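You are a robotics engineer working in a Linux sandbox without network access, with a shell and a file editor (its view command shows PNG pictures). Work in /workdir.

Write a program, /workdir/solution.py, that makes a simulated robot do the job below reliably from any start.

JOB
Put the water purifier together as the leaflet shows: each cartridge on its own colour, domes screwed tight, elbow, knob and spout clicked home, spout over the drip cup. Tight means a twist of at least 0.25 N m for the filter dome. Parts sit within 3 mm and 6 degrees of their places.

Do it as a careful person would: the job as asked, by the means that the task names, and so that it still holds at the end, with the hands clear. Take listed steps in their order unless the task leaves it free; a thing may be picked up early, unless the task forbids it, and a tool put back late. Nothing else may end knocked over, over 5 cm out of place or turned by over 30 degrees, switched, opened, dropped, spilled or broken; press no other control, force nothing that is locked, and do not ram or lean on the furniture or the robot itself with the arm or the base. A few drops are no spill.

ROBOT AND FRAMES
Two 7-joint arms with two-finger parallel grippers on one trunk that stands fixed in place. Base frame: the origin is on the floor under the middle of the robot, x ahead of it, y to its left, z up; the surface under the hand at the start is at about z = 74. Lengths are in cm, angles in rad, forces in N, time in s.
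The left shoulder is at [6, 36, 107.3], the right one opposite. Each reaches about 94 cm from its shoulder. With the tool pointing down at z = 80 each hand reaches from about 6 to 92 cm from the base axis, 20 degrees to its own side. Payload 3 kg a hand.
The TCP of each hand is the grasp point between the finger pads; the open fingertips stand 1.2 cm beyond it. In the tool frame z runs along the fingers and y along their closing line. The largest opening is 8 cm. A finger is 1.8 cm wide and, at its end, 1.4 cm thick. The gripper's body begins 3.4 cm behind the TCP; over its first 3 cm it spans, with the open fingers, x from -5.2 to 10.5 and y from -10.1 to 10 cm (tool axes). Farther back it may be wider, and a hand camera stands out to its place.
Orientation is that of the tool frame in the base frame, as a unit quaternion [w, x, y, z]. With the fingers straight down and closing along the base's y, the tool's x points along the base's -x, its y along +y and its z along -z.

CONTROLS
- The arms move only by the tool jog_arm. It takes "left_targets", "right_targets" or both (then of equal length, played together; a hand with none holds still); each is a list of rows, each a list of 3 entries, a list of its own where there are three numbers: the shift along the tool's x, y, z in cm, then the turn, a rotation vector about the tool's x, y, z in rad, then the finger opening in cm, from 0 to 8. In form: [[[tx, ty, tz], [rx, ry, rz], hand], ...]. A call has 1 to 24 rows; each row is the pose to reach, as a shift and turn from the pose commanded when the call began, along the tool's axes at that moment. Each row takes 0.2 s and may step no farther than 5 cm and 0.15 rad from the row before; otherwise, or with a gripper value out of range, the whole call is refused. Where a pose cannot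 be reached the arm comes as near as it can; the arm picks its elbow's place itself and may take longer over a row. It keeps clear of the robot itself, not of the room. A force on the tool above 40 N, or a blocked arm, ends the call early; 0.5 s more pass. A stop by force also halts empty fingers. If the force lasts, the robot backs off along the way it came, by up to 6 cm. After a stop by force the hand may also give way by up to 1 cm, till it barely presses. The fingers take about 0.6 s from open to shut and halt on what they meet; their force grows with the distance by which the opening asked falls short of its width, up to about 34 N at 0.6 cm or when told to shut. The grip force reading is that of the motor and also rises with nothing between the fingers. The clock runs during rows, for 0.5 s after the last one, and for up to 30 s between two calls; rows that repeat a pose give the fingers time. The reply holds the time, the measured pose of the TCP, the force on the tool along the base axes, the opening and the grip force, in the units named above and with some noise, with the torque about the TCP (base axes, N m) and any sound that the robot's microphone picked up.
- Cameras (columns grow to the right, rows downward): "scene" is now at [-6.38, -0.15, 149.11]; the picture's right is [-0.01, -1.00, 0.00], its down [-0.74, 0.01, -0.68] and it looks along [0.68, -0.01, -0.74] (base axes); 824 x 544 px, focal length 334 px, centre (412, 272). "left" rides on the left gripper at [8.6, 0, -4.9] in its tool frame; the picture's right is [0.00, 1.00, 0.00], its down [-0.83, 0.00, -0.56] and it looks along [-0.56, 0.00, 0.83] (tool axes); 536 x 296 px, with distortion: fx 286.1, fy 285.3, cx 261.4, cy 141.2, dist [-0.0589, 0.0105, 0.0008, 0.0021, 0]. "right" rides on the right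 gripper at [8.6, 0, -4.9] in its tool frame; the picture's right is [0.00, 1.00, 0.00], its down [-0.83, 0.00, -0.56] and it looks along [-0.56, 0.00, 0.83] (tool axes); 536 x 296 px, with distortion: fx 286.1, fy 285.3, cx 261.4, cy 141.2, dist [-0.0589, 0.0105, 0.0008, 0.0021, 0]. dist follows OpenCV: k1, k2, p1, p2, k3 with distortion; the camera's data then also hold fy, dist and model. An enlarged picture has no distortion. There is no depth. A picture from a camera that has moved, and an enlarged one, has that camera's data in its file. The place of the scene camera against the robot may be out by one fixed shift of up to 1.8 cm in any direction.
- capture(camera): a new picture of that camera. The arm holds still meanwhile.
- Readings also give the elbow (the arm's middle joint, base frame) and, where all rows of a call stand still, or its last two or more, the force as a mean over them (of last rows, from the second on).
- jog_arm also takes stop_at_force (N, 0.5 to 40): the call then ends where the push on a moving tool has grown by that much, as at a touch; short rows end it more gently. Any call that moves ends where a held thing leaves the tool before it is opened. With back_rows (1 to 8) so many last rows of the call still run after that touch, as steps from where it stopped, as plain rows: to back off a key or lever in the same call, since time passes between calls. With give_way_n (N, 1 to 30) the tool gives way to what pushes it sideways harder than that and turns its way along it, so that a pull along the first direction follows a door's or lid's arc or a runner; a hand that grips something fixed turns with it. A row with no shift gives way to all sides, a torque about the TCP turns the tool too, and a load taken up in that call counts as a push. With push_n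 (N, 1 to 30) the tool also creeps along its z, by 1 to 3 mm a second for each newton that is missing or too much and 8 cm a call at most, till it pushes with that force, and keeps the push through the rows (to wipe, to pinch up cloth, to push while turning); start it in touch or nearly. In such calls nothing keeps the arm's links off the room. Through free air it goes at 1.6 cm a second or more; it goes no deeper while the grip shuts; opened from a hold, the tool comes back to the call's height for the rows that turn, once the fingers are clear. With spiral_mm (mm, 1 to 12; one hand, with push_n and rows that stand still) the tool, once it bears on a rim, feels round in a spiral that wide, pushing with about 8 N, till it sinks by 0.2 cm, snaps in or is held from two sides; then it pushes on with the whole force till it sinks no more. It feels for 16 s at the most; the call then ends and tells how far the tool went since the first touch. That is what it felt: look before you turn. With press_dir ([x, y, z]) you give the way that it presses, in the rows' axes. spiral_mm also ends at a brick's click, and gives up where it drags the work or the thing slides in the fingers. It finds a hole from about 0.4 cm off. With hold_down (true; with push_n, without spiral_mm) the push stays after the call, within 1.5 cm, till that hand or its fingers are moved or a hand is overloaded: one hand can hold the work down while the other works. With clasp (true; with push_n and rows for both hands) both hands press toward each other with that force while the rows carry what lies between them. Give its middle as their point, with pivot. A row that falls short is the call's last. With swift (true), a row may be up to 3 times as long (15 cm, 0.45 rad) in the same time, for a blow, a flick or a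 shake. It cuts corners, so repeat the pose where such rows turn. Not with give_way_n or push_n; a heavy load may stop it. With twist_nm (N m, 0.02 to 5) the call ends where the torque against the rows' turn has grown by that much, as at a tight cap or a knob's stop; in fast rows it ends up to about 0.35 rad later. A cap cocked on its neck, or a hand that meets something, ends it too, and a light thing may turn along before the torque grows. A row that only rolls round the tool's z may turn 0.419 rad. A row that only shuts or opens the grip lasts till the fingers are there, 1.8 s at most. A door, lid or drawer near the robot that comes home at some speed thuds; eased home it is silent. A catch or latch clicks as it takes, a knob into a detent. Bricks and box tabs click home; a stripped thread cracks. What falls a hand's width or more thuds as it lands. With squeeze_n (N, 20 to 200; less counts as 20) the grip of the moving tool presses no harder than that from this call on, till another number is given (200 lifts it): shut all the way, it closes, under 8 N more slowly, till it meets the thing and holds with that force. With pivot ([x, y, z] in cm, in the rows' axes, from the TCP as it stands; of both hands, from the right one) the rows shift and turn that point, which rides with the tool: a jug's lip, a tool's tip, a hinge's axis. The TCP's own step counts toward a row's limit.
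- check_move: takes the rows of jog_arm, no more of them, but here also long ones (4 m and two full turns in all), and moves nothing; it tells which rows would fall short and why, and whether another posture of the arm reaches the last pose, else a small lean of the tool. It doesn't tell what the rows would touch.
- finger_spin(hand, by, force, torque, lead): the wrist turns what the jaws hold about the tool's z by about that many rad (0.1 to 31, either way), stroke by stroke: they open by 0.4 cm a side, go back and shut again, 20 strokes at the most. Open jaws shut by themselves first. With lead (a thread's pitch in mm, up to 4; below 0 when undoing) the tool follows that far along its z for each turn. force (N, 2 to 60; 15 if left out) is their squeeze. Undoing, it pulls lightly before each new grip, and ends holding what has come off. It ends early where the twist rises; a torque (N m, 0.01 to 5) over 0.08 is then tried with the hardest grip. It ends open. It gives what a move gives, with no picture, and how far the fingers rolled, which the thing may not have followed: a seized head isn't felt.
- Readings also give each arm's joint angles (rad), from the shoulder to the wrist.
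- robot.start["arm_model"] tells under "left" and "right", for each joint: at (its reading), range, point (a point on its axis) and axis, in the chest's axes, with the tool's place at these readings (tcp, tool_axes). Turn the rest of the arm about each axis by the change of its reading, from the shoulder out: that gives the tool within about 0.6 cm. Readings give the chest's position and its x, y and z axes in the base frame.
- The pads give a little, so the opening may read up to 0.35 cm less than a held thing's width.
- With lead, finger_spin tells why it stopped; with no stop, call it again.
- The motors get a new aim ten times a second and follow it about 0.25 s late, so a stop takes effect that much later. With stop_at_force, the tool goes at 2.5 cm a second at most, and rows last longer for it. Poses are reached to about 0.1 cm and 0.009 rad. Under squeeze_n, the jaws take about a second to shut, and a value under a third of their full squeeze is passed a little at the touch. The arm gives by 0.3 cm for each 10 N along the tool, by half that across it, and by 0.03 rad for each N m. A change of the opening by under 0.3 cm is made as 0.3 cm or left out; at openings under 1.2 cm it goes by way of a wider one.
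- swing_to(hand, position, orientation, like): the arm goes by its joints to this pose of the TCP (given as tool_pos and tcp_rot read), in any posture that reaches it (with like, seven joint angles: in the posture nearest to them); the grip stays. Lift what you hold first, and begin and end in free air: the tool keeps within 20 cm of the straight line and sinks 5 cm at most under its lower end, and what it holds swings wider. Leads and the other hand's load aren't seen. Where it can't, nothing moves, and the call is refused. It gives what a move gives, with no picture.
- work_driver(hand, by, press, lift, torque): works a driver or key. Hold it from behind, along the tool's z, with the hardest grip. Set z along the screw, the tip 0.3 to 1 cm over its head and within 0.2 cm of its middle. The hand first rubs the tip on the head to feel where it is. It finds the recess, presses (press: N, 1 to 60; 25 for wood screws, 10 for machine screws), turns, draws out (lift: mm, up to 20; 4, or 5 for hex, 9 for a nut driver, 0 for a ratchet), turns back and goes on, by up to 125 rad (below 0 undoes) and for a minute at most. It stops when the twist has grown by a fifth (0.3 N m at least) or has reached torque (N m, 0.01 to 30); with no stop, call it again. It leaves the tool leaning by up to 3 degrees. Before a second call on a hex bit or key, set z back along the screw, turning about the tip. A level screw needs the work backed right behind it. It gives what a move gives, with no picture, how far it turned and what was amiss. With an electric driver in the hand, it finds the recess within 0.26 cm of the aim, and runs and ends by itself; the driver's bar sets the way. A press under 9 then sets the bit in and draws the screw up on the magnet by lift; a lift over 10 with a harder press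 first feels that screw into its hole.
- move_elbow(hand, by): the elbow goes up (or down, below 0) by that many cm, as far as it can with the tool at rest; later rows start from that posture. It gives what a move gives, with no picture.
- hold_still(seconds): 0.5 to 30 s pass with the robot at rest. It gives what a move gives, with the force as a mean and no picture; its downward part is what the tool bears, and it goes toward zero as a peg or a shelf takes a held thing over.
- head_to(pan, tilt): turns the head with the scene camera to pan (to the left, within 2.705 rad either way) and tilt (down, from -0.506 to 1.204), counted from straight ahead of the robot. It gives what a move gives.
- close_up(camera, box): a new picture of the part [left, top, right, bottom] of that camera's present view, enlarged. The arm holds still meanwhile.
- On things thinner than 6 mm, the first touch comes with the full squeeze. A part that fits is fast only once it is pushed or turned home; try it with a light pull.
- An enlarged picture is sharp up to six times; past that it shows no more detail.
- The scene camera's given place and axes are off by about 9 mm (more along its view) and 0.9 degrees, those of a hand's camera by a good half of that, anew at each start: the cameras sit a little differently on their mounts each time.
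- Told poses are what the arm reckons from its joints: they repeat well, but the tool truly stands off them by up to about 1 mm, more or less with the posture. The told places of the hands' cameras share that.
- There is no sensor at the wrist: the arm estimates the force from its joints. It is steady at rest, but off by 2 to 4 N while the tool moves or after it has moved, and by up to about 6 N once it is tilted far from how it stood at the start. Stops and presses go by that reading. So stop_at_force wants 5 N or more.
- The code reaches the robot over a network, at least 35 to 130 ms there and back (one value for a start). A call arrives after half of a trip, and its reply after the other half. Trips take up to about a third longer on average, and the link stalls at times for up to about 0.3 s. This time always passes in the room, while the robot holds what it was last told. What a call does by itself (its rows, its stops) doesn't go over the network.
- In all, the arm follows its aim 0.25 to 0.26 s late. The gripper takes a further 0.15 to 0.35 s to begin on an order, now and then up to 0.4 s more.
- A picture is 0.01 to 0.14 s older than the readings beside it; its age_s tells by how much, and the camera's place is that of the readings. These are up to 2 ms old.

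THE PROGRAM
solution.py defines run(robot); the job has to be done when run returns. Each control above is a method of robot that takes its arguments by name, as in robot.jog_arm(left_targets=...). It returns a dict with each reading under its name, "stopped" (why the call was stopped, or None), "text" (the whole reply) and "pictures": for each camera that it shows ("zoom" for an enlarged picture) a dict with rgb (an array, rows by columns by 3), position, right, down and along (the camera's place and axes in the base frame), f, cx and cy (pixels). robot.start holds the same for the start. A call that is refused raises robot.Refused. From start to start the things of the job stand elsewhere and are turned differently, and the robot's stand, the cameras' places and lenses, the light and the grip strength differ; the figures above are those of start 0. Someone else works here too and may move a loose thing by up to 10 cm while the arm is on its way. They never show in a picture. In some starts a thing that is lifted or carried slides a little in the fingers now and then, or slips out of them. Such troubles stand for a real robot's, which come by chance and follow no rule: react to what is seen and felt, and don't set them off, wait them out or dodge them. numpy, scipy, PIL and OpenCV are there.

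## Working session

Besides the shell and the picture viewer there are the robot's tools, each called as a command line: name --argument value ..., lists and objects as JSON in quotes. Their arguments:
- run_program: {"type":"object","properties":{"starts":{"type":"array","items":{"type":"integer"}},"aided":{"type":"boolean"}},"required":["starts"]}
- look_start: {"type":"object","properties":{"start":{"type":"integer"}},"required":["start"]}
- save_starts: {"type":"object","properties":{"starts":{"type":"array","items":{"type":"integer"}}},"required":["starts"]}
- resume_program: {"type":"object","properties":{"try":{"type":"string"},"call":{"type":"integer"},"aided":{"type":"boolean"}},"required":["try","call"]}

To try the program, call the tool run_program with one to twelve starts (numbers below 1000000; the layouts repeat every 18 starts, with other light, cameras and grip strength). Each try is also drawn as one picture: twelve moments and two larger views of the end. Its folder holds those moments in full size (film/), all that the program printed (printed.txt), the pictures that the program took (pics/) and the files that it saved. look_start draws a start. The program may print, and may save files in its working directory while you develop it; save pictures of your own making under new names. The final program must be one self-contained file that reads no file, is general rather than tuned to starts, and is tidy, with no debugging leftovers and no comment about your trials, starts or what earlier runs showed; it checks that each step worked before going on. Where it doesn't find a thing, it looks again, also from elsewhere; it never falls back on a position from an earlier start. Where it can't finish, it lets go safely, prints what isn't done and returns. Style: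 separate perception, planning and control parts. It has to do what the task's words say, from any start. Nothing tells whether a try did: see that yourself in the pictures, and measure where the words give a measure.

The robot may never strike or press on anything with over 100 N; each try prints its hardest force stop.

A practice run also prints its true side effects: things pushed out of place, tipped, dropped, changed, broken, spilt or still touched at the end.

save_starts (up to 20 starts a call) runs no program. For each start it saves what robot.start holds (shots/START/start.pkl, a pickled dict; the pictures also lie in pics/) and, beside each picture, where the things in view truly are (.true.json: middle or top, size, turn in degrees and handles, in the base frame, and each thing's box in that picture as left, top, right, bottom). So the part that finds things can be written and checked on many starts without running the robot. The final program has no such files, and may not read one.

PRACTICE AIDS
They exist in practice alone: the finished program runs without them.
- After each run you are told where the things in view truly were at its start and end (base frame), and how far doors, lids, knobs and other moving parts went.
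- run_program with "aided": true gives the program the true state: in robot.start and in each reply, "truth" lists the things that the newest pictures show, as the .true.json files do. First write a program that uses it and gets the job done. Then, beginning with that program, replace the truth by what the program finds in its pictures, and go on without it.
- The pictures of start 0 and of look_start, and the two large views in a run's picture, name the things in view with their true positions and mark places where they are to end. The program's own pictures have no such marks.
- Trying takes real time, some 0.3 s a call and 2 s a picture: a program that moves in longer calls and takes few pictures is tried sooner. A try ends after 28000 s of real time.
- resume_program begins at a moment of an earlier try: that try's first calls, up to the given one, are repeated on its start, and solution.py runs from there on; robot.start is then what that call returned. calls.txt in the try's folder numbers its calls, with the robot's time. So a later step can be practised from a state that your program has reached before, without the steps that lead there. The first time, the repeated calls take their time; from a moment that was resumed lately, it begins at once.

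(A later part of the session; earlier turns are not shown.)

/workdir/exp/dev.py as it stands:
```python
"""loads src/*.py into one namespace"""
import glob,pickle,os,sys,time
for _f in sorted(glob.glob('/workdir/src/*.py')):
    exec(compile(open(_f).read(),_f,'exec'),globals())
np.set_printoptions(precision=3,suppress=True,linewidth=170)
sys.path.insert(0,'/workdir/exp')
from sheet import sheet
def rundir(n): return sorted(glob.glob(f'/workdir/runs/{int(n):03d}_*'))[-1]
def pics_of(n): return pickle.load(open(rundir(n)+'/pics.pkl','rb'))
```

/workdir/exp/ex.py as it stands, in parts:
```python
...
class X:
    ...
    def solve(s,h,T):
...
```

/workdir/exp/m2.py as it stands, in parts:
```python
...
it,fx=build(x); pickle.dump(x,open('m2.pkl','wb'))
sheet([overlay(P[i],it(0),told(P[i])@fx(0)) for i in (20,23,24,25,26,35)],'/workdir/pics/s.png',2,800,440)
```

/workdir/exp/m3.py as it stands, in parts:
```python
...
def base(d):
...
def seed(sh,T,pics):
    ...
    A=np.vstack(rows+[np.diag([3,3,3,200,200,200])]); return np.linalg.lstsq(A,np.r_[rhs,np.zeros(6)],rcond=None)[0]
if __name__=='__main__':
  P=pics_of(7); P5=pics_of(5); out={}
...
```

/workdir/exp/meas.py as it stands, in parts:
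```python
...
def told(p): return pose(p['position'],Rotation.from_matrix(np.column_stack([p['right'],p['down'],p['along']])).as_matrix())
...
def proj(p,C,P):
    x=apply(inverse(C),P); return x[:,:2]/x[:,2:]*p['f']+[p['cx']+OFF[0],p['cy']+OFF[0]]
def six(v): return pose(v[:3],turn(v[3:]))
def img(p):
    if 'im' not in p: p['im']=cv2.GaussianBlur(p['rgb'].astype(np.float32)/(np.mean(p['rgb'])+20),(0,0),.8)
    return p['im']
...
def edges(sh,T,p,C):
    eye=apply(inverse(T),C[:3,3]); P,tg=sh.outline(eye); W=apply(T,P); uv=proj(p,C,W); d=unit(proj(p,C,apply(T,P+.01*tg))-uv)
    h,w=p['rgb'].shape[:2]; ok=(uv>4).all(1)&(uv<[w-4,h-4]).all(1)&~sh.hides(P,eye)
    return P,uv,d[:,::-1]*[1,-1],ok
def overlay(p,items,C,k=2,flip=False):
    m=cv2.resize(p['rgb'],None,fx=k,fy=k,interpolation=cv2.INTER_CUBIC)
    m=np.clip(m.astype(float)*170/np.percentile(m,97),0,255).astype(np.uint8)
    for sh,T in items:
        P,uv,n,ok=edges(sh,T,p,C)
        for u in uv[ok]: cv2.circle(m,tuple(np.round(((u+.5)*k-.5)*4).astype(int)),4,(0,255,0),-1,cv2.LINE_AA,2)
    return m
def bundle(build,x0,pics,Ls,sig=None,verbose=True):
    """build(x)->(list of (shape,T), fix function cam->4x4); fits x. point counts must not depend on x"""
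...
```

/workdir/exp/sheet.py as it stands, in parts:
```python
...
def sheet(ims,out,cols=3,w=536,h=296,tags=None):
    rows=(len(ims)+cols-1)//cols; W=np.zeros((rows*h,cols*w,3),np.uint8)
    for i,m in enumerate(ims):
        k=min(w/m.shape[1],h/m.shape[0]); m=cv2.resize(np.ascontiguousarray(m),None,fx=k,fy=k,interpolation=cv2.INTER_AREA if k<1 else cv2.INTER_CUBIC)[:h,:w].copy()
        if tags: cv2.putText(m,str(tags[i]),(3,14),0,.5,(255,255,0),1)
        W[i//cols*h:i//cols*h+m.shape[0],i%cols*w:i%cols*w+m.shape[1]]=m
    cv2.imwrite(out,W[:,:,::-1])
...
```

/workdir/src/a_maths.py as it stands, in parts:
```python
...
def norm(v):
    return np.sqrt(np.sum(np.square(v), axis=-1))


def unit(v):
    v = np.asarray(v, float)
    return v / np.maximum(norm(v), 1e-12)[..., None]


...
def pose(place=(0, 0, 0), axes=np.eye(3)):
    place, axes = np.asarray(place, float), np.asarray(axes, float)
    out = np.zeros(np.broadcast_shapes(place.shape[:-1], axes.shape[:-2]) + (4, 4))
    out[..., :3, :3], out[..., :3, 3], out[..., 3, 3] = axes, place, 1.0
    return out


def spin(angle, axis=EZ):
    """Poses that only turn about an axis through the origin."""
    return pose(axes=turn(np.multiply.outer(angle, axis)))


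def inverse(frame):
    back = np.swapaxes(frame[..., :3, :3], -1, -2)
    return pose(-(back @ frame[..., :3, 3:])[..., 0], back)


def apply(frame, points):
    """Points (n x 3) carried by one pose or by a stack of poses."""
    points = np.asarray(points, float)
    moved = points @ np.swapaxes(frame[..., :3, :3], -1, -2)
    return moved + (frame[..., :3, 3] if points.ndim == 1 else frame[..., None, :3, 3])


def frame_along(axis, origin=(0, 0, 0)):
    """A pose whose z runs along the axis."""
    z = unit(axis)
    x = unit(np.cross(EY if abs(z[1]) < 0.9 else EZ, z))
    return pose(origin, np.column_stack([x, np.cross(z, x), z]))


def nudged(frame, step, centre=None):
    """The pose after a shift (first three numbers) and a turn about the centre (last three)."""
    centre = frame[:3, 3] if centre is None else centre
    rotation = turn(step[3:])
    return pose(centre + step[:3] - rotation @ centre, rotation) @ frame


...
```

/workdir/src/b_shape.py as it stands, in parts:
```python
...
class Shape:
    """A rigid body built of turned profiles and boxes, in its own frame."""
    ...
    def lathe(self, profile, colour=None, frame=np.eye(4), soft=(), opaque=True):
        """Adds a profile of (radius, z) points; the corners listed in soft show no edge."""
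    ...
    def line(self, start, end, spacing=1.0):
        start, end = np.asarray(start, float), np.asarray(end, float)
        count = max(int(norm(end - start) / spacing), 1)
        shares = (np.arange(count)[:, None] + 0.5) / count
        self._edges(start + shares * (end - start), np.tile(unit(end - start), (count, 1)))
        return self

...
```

```bash
cd /workdir/exp; cat > m5.py <<'E'
from m3 import *
FX=pickle.load(open('fix.pkl','rb')); P7=pics_of(7); P5=pics_of(5)
for p in P7: p['key']=(7,p['cam'])
for p in P5: p['key']=(5,p['cam'])
FX[(5,'left')]=np.eye(4)
def fix(p): return FX[p['key']]
def score(sh,T,pics):
    s=0
    for p in pics:
        if 'gx' not in p: g=cv2.GaussianBlur(img(p),(0,0),1.5); p['gx'],p['gy']=cv2.Sobel(g,cv2.CV_32F,1,0),cv2.Sobel(g,cv2.CV_32F,0,1)
        Pm,uv,n,ok=edges(sh,T,p,told(p)@fix(p)); u=np.round(uv[ok]).astype(int)
        s+=np.minimum(norm(p['gx'][u[:,1],u[:,0]]*n[ok,:1]+p['gy'][u[:,1],u[:,0]]*n[ok,1:]),.5).sum()
    return s
def coarse(sh,T,pics,n=500,sx=.3,sa=.15,tilt=0):
    rng=np.random.default_rng(0); best=score(sh,T,pics)
    for k in range(n):
        f=rng.choice([1,.4,.15]); T2=nudged(T,rng.normal(size=6)*[sx,sx,tilt,tilt,tilt,sa]*f); s=score(sh,T2,pics)
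        if s>best: best,T=s,T2
    return T
def stopper(d): return Shape('s').lathe([(0,-d['pl']),(d['pt'],-d['pl']),(d['pr'],-d['pc']),(d['pr'],0),(d['r'],0),(d['r'],d['h']),(d['nr'],d['h']),(d['nr'],d['nc']),(d['nt'],d['nh']),(0,d['nh'])])
def cart(d): return Shape('s').lathe([(d['hr'],0),(d['r'],0),(d['r'],d['h']-.1),(d['rt'],d['h']),(d['ch'],d['h']),(d['hr'],d['h']-d['cd']),(d['hr'],0)],soft=(0,2,6))
def dome(d): return Shape('s').lathe([(d['ir'],d['ch']),(d['ir'],0),(d['cr'],0),(d['cr'],d['ch']),(d['ir'],d['ch'])],soft=(4,)).lathe([(d['tr'],d['ch']),(d['tr'],d['kz'])],soft=(0,1),opaque=False).lathe([(0,d['kz']),(d['kr'],d['kz']),(d['kr'],d['kc']),(d['kt'],d['h']),(0,d['h'])])
def cup(d): return Shape('s').lathe([(0,0),(d['br'],0),(d['r'],d['c']),(d['r'],d['h']),(d['ir'],d['h']),(d['ir'],d['f']),(0,d['f'])])
def grid(d): return Shape('s').lathe([(0,0),(2.3,0),(2.3,d['a']),(d['r'],d['a']),(d['r'],d['b']),(d['kr'],d['b']),(d['kr'],d['h']-.15),(d['kt'],d['h']),(0,d['h'])],soft=(1,2,5,6))
def knob(d): return Shape('s').lathe([(0,0),(d['r'],0),(d['r'],d['c']),(d['t'],d['h']),(0,d['h'])])
def ring(d):
    a=np.radians(np.arange(9)*45+d['a']); return Shape('s').lathe([(d['R']+d['r']*np.cos(t),.25+d['r']*np.sin(t)) for t in a],soft=(8,))
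def elbow(d):
    return Shape('s').lathe([(0,-d['pl']),(d['pt'],-d['pl']),(d['pr'],-d['pc']),(d['pr'],0),(d['r'],0),(d['r'],d['c']),(d['t'],d['h']),(0,d['h'])],soft=(2,)).lathe([(d['or'],.5),(d['or'],d['ol']),(d['wr'],d['ol']),(d['wr'],d['wl']),(0,d['wl'])],frame=frame_along(EX,(0,0,d['oz'])),soft=(0,))
def spath(d):
    pts=[(0,0,d['hh'])]; a=np.radians([0,30,60,90])
    pts+=[(d['R1']*(1-np.cos(t)),0,d['H']-d['R1']+d['R1']*np.sin(t)) for t in a]
    pts+=[(d['L']-d['R2']+d['R2']*np.sin(t),0,d['H']-d['R2']+d['R2']*np.cos(t)) for t in a[[0,3]].tolist()[:1]+[np.pi/4,np.pi/2]]
    return np.array(pts+[(d['L'],0,d['E'])])
def spout(d):
    s=Shape('s').lathe([(0,-d['pl']),(.38,-d['pl']),(d['pr'],-.9),(d['pr'],0),(d['fr'],0),(d['fr'],d['fh']),(d['hr'],d['fh']),(d['hr'],d['hh']-.2),(d['ht'],d['hh']),(0,d['hh'])],soft=(2,3,6))
    p=spath(d)
    for i,(a,b) in enumerate(zip(p,p[1:])): s.lathe([(d['tr'],0),(d['tr'],norm(b-a))],frame=frame_along(b-a,a),soft=(0,1) if i<len(p)-2 else (0,))
    return s
def lie(x,y,z,yaw,tilt,off=0,roll=0): return pose((x,y,z))@spin(np.radians(yaw))@spin(np.radians(tilt),EY)@spin(np.radians(roll))@pose((0,0,-off))
def go(name,fn,D,sets,fixed=(),Ls=(.25,.15,.1,.06,.05),co=dict()):
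    names=list(D); Ts=[coarse(fn(D),T,pics,**co) for T,pics,dof in sets]; allp=[]
    for i,(T,pics,dof) in enumerate(sets): allp+=[dict(p,set=i) for p in pics]
    n=len(sets)*6
    def build(x):
        s=fn(dict(zip(names,x[n:]))); return (lambda p:[(s,nudged(Ts[p['set']],x[p['set']*6:p['set']*6+6]))]),fix
    sig=np.concatenate([np.maximum(np.array(dof,float),1e-4) for _,_,dof in sets]+[[1e-4 if k in fixed else .1 for k in names]])
    x,sd=bundle(build,np.r_[np.zeros(n),list(D.values())],allp,Ls,sig,verbose=False)
    print(name,{k:round(v,2) for k,v in zip(names,x[n:].tolist())})
    it,_=build(x)
    for i in range(len(sets)): T=it(dict(set=i))[0][1]; print('     at',T[:3,3],'z',T[:3,2],'x',T[:3,0])
    return [overlay(p,it(p),told(p)@fix(p)) for p in allp]
UP=[.3,.3,.02,0,0,0]; FREE=[.3,.3,.3,.1,.1,.1]
if __name__=='__main__':
    o=[]
    o+=go('stopper',stopper,dict(pl=1.1,pt=.36,pr=.57,pc=.8,r=1.5,h=.4,nr=.68,nc=1.45,nt=.55,nh=1.6),[(lie(43.1,-4.1,75.1,0,0),P5[43:45],UP),(lie(38.8,-19,75.2,-170,127,.25),P7[18:22],FREE)],co=dict(tilt=0.0,sa=.4))[1:4]
    o+=go('dome',dome,dict(ir=2.35,ch=1.8,cr=2.75,tr=2.6,kz=10,kr=2.75,kc=12.,kt=2.4,h=12.4),[(lie(63.7,-24.1,74,0,0),P7[22:24],UP),(lie(73,-25.9,76.7,-81,91,6.2),P7[24:25],[.3,.3,.03,.01,.01,.1]),(lie(65.2,-43.5,76.7,152,91,6.2),P5[49:51],[.3,.3,.03,.01,.01,.1])])[1:4]
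    o+=go('cup',cup,dict(br=2.55,r=2.7,c=.15,h=1.8,ir=2.4,f=.3),[(lie(61.2,-53.1,74,0,0),P5[51:53],UP)])[1:]
    o+=go('grid',grid,dict(a=.5,r=2.7,b=.8,kr=.6,kt=.48,h=2.2),[(lie(38.5,-50.4,74,0,0),P5[53:55],UP)])[1:]
    o+=go('knob',knob,dict(r=1.45,c=1.7,t=1.2,h=2.),[(lie(43.6,-30.3,74,0,0),P5[47:49],UP)],co=dict(sx=2,n=2000))[1:]
    o+=go('ring',ring,dict(a=0.,R=2.55,r=.25),[(lie(50.8,-11.4,75.5,0,0),P5[45:47],UP)],fixed=('a',))[1:]
    o+=go('cart',cart,dict(hr=.6,r=1.8,h=8.5,rt=1.72,ch=.82,cd=.25),[(lie(45.7,18.8,74,0,0),P7[41:45],UP)])[1:2]
    o+=go('elbow',elbow,{'pl':1.2,'pt':.38,'pr':.57,'pc':.9,'r':1.05,'c':3.,'t':.8,'h':3.3,'or':.78,'ol':2.45,'wr':.7,'wl':2.8,'oz':2.2},[(pose((32.8,14.2,75.05))@spin(np.radians(-34))@spin(np.pi/2,EY)@spin(-np.pi/2)@pose((-.87,0,-1.05)),P7[45:48],FREE)],co=dict(sa=.3))[:1]
    sheet(o,'/workdir/pics/s.png',3,660,365)
E
time python3 m5.py
```

```text
Traceback (most recent call last):
  File "/workdir/exp/m5.py", line 56, in <module>
    o+=go('stopper',stopper,dict(pl=1.1,pt=.36,pr=.57,pc=.8,r=1.5,h=.4,nr=.68,nc=1.45,nt=.55,nh=1.6),[(lie(43.1,-4.1,75.1,0,0),P5[43:45],UP),(lie(38.8,-19,75.2,-170,127,.25),P7[18:22],FREE)],co=dict(tilt=0.0,sa=.4))[1:4]
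       ~~^^^^^^^^^^^^^^^^^^^^^^^^^^^^^^^^^^^^^^^^^^^^^^^^^^^^^^^^^^^^^^^^^^^^^^^^^^^^^^^^^^^^^^^^^^^^^^^^^^^^^^^^^^^^^^^^^^^^^^^^^^^^^^^^^^^^^^^^^^^^^^^^^^^^^^^^^^^^^^^^^^^^^^^^^^^^^^^^^^^^^^^^^^^^^^^^^^^^^^^^^^^^^^
  File "/workdir/exp/m5.py", line 42, in go
    names=list(D); Ts=[coarse(fn(D),T,pics,**co) for T,pics,dof in sets]; allp=[]
                       ~~~~~~^^^^^^^^^^^^^^^^^^^
  File "/workdir/exp/m5.py", line 15, in coarse
    rng=np.random.default_rng(0); best=score(sh,T,pics)
                                       ~~~~~^^^^^^^^^^^
  File "/workdir/exp/m5.py", line 10, in score
    if 'gx' not in p: g=cv2.GaussianBlur(img(p),(0,0),1.5); p['gx'],p['gy']=cv2.Sobel(g,cv2.CV_32F,1,0),cv2.Sobel(g,cv2.CV_32F,0,1)
                                                                            ~~~~~~~~~^^^^^^^^^^^^^^^^^^
cv2.error: OpenCV(4.12.0) /io/opencv/modules/imgproc/src/filter.simd.hpp:3096: error: (-213:The function/feature is not implemented) Unsupported combination of buffer format (=22), and destination format (=21) in function 'getLinearColumnFilter'


real	0m0.995s
user	0m0.589s
sys	0m0.173s
```

View /workdir/pics/s.png

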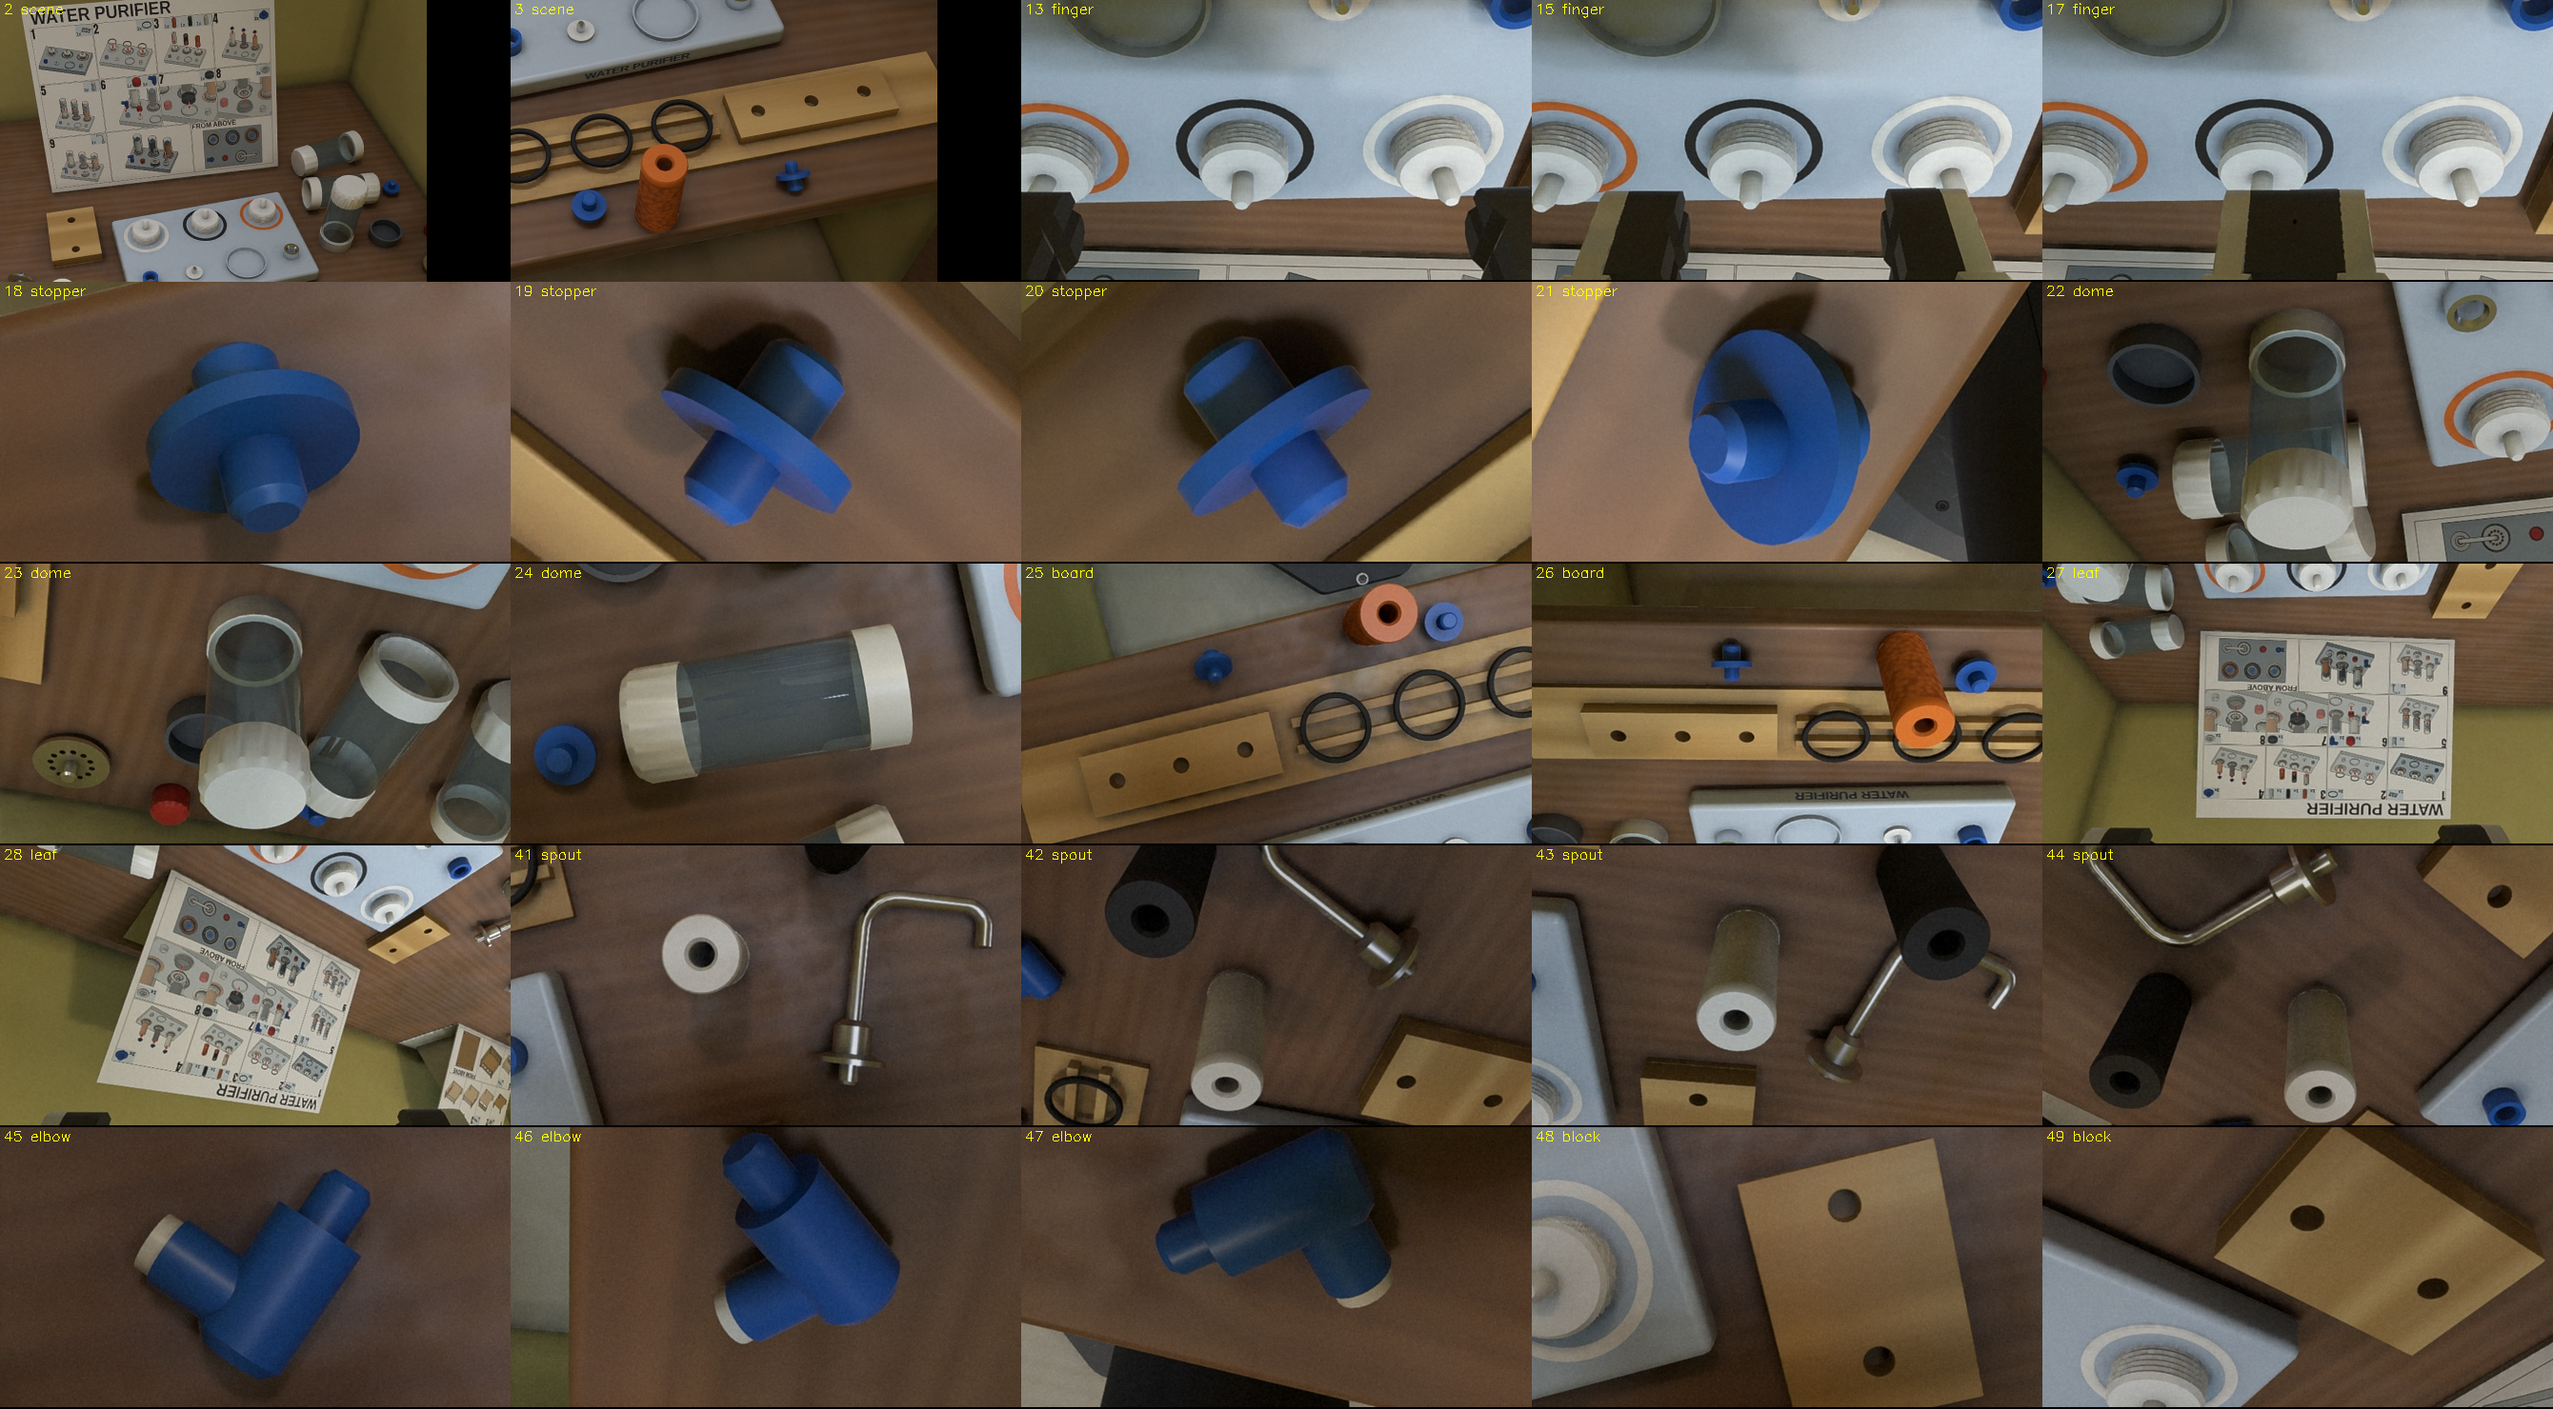

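```bash
cd /workdir/exp; sed -i "s/(np.mean(p\['rgb'\])+20)/float(np.mean(p['rgb'])+20)/" meas.py; python3 m5.py; cat > m6.py <<'E'
from m5 import *
org={41:(515.2,853.5),25:(1030.4,569),26:(1545.6,569),27:(2060.8,569),28:(0,853.5),48:(1545.6,1138),49:(2060.8,1138)}
def ray(i,u):
    p=P7[i]; C=told(p)@fix(p); u=(np.array(u)-org[i]+.5)/.9612; return C[:3,3],unit(C[:3,:3]@[(u[0]-p['cx'])/p['f'],(u[1]-p['cy'])/p['f'],1])
def on(i,u,z): o,d=ray(i,u); return o+d*(z-o[2])/d[2]
def tri(*a):
    A=0;b=0
    for i,u in a: o,d=ray(i,u); M=np.eye(3)-np.outer(d,d); A=A+M; b=b+M@o
    return np.linalg.solve(A,b)
print('spout',[on(41,u,z) for u,z in (((857,1095),76.2),((860,1073),76.05),((862,1033),75.8),((873,903),74.5),((995,920),74.5),((993,957),74.5))])
Bd=inverse(pose((41.93,-2.1,74))@spin(np.radians(-77)))
print('holes',[apply(Bd,tri((25,a),(26,b))) for a,b in (((1127,788),(1632,743)),((1191,772),(1697,743)),((1256,757),(1762,744)))])
print('top',[apply(Bd,on(25,u,75.9)) for u in ((1089,764),(1280,719),(1295,781),(1104,826))])
L=[tri((27,a),(28,b)) for a,b in (((2221,637),(173,879)),((2477,646),(363,978)),((2216,825),(98,1092)),((2473,827),(321,1124)))]; print('leaf',L,norm(L[0]-L[1]),norm(L[0]-L[2]),norm(L[1]-L[3]))
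print('block',[tri((48,a),(49,b)) for a,b in (((1861,1216),(2327,1230)),((1895,1374),(2454,1301)),((1753,1196),(2234,1270)),((2001,1410),(2567,1272)))])
# scene camera fix + ortho
sh=base(BD); T=pose((59.71,-3.07,74))@spin(np.radians(-74.6)); pics=[P7[1]]
f0=np.zeros(6)
for k in range(2):
    q=dict(P7[1]); C=told(q)@six(f0); q.update(position=C[:3,3],right=C[:3,0],down=C[:3,1],along=C[:3,2]); q2=dict(P7[5]); q2.update(position=C[:3,3],right=C[:3,0],down=C[:3,1],along=C[:3,2])
    f0=f0+seed(sh,T,[q if k else q2])
x,_=bundle(lambda x:((lambda p:[(sh,T)]),(lambda p:six(x))),f0,pics,[.5,.4,.3,.2,.1,.1],[1,1,1,.02,.02,.02]); print('scene',x)
FX[(7,'scene')]=six(x); pickle.dump(FX,open('fix.pkl','wb'))
F=inverse(Bd); xs,ys=np.meshgrid(np.arange(-30,50,.06),np.arange(68,-14,-.06)); p=P7[5]
uv=proj(p,told(p)@six(x),apply(F,np.c_[xs.ravel(),ys.ravel(),0*xs.ravel()+.0])).reshape(*xs.shape,2).astype(np.float32)
m=cv2.remap(p['rgb'],uv[...,0],uv[...,1],cv2.INTER_CUBIC); m=cv2.convertScaleAbs(m,alpha=1.4)
for v in range(-30,70,10):
    a=int((v+30)/.06); b=int((68-v)/.06); cv2.line(m,(a,0),(a,2000),(0,255,255),1); cv2.line(m,(0,b),(2000,b),(0,255,255),1); cv2.putText(m,str(v),(a+2,15),0,.5,(255,255,0)); cv2.putText(m,str(v),(2,b-2),0,.5,(255,255,0))
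cv2.imwrite('/workdir/pics/o.png',m[:,:,::-1])
E
python3 m6.py
```

```text
stopper {'pl': 1.01, 'pt': 0.4, 'pr': 0.56, 'pc': 0.8, 'r': 1.5, 'h': 0.4, 'nr': 0.65, 'nc': 1.5, 'nt': 0.65, 'nh': 1.51}
     at [43.041 -4.057 75.017] z [-0.  0.  1.] x [ 0.893 -0.449  0.   ]
     at [ 38.998 -18.873  75.299] z [-0.77  -0.2   -0.606] x [ 0.591  0.136 -0.795]
dome {'ir': 2.3, 'ch': 1.81, 'cr': 2.79, 'tr': 2.65, 'kz': 9.86, 'kr': 2.71, 'kc': 12.0, 'kt': 2.41, 'h': 12.42}
     at [ 63.597 -24.097  74.006] z [ 0. -0.  1.] x [ 0.999 -0.035 -0.   ]
     at [ 71.874 -19.74   76.811] z [ 0.161 -0.987 -0.02 ] x [-0.003  0.02  -1.   ]
     at [ 70.587 -46.405  76.727] z [-0.88   0.475 -0.015] x [ 0.013 -0.007 -1.   ]
cup {'br': 2.66, 'r': 2.7, 'c': 0.05, 'h': 1.8, 'ir': 2.39, 'f': 0.4}
     at [ 61.183 -53.016  73.997] z [0. 0. 1.] x [ 1.     0.017 -0.   ]
grid {'a': 0.59, 'r': 2.7, 'b': 0.9, 'kr': 0.6, 'kt': 0.45, 'h': 2.15}
     at [ 38.438 -50.318  74.005] z [0. 0. 1.] x [ 1.     0.028 -0.   ]
knob {'r': 1.45, 'c': 1.75, 't': 1.26, 'h': 2.07}
     at [ 44.049 -25.41   74.004] z [ 0. -0.  1.] x [ 0.858 -0.514 -0.   ]
ring {'a': 0.0, 'R': 2.57, 'r': 0.28}
     at [ 50.69  -11.335  75.506] z [0. 0. 1.] x [ 0.992  0.127 -0.   ]
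cart {'hr': 0.62, 'r': 1.85, 'h': 8.5, 'rt': 1.81, 'ch': 0.78, 'cd': 0.22}
     at [45.693 18.841 74.   ] z [-0.  0.  1.] x [1.    0.009 0.   ]
elbow {'pl': 1.2, 'pt': 0.45, 'pr': 0.59, 'pc': 0.9, 'r': 1.05, 'c': 3.03, 't': 0.8, 'h': 3.31, 'or': 0.8, 'ol': 2.4, 'wr': 0.67, 'wl': 2.81, 'oz': 2.21}
     at [32.436 15.547 75.015] z [ 0.831 -0.556 -0.003] x [-0.553 -0.827 -0.096]
spout [array([53.298, 26.896, 76.2  ]), array([52.013, 27.08 , 76.05 ]), array([49.654, 27.208, 75.8  ]), array([41.755, 27.99 , 74.5  ]), array([42.752, 35.515, 74.5  ]), array([45.027, 35.445, 74.5  ])]
holes [array([25.2  ,  0.18 ,  1.734]), array([19.999,  0.108,  1.721]), array([14.768,  0.127,  1.727])]
top [array([27.497, -2.362,  1.9  ]), array([12.255, -2.356,  1.9  ]), array([12.247,  2.643,  1.9  ]), array([27.665,  2.671,  1.9  ])]
leaf [array([ 81.775, -15.714,  74.637]), array([73.644, 25.452, 74.481]), array([ 96.261, -12.884, 100.566]), array([ 88.499,  28.482, 100.635])] 41.96111729840323 29.836298690937582 30.23056132709079
block [array([58.672, 19.214, 76.272]), array([65.199, 20.765, 76.197]), array([57.92 , 14.965, 76.283]), array([66.724, 25.218, 76.148])]
n 1186 med|e| 0.006765282334425086
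scene [-1.298 -1.581 -1.073 -0.011  0.013 -0.002]
```

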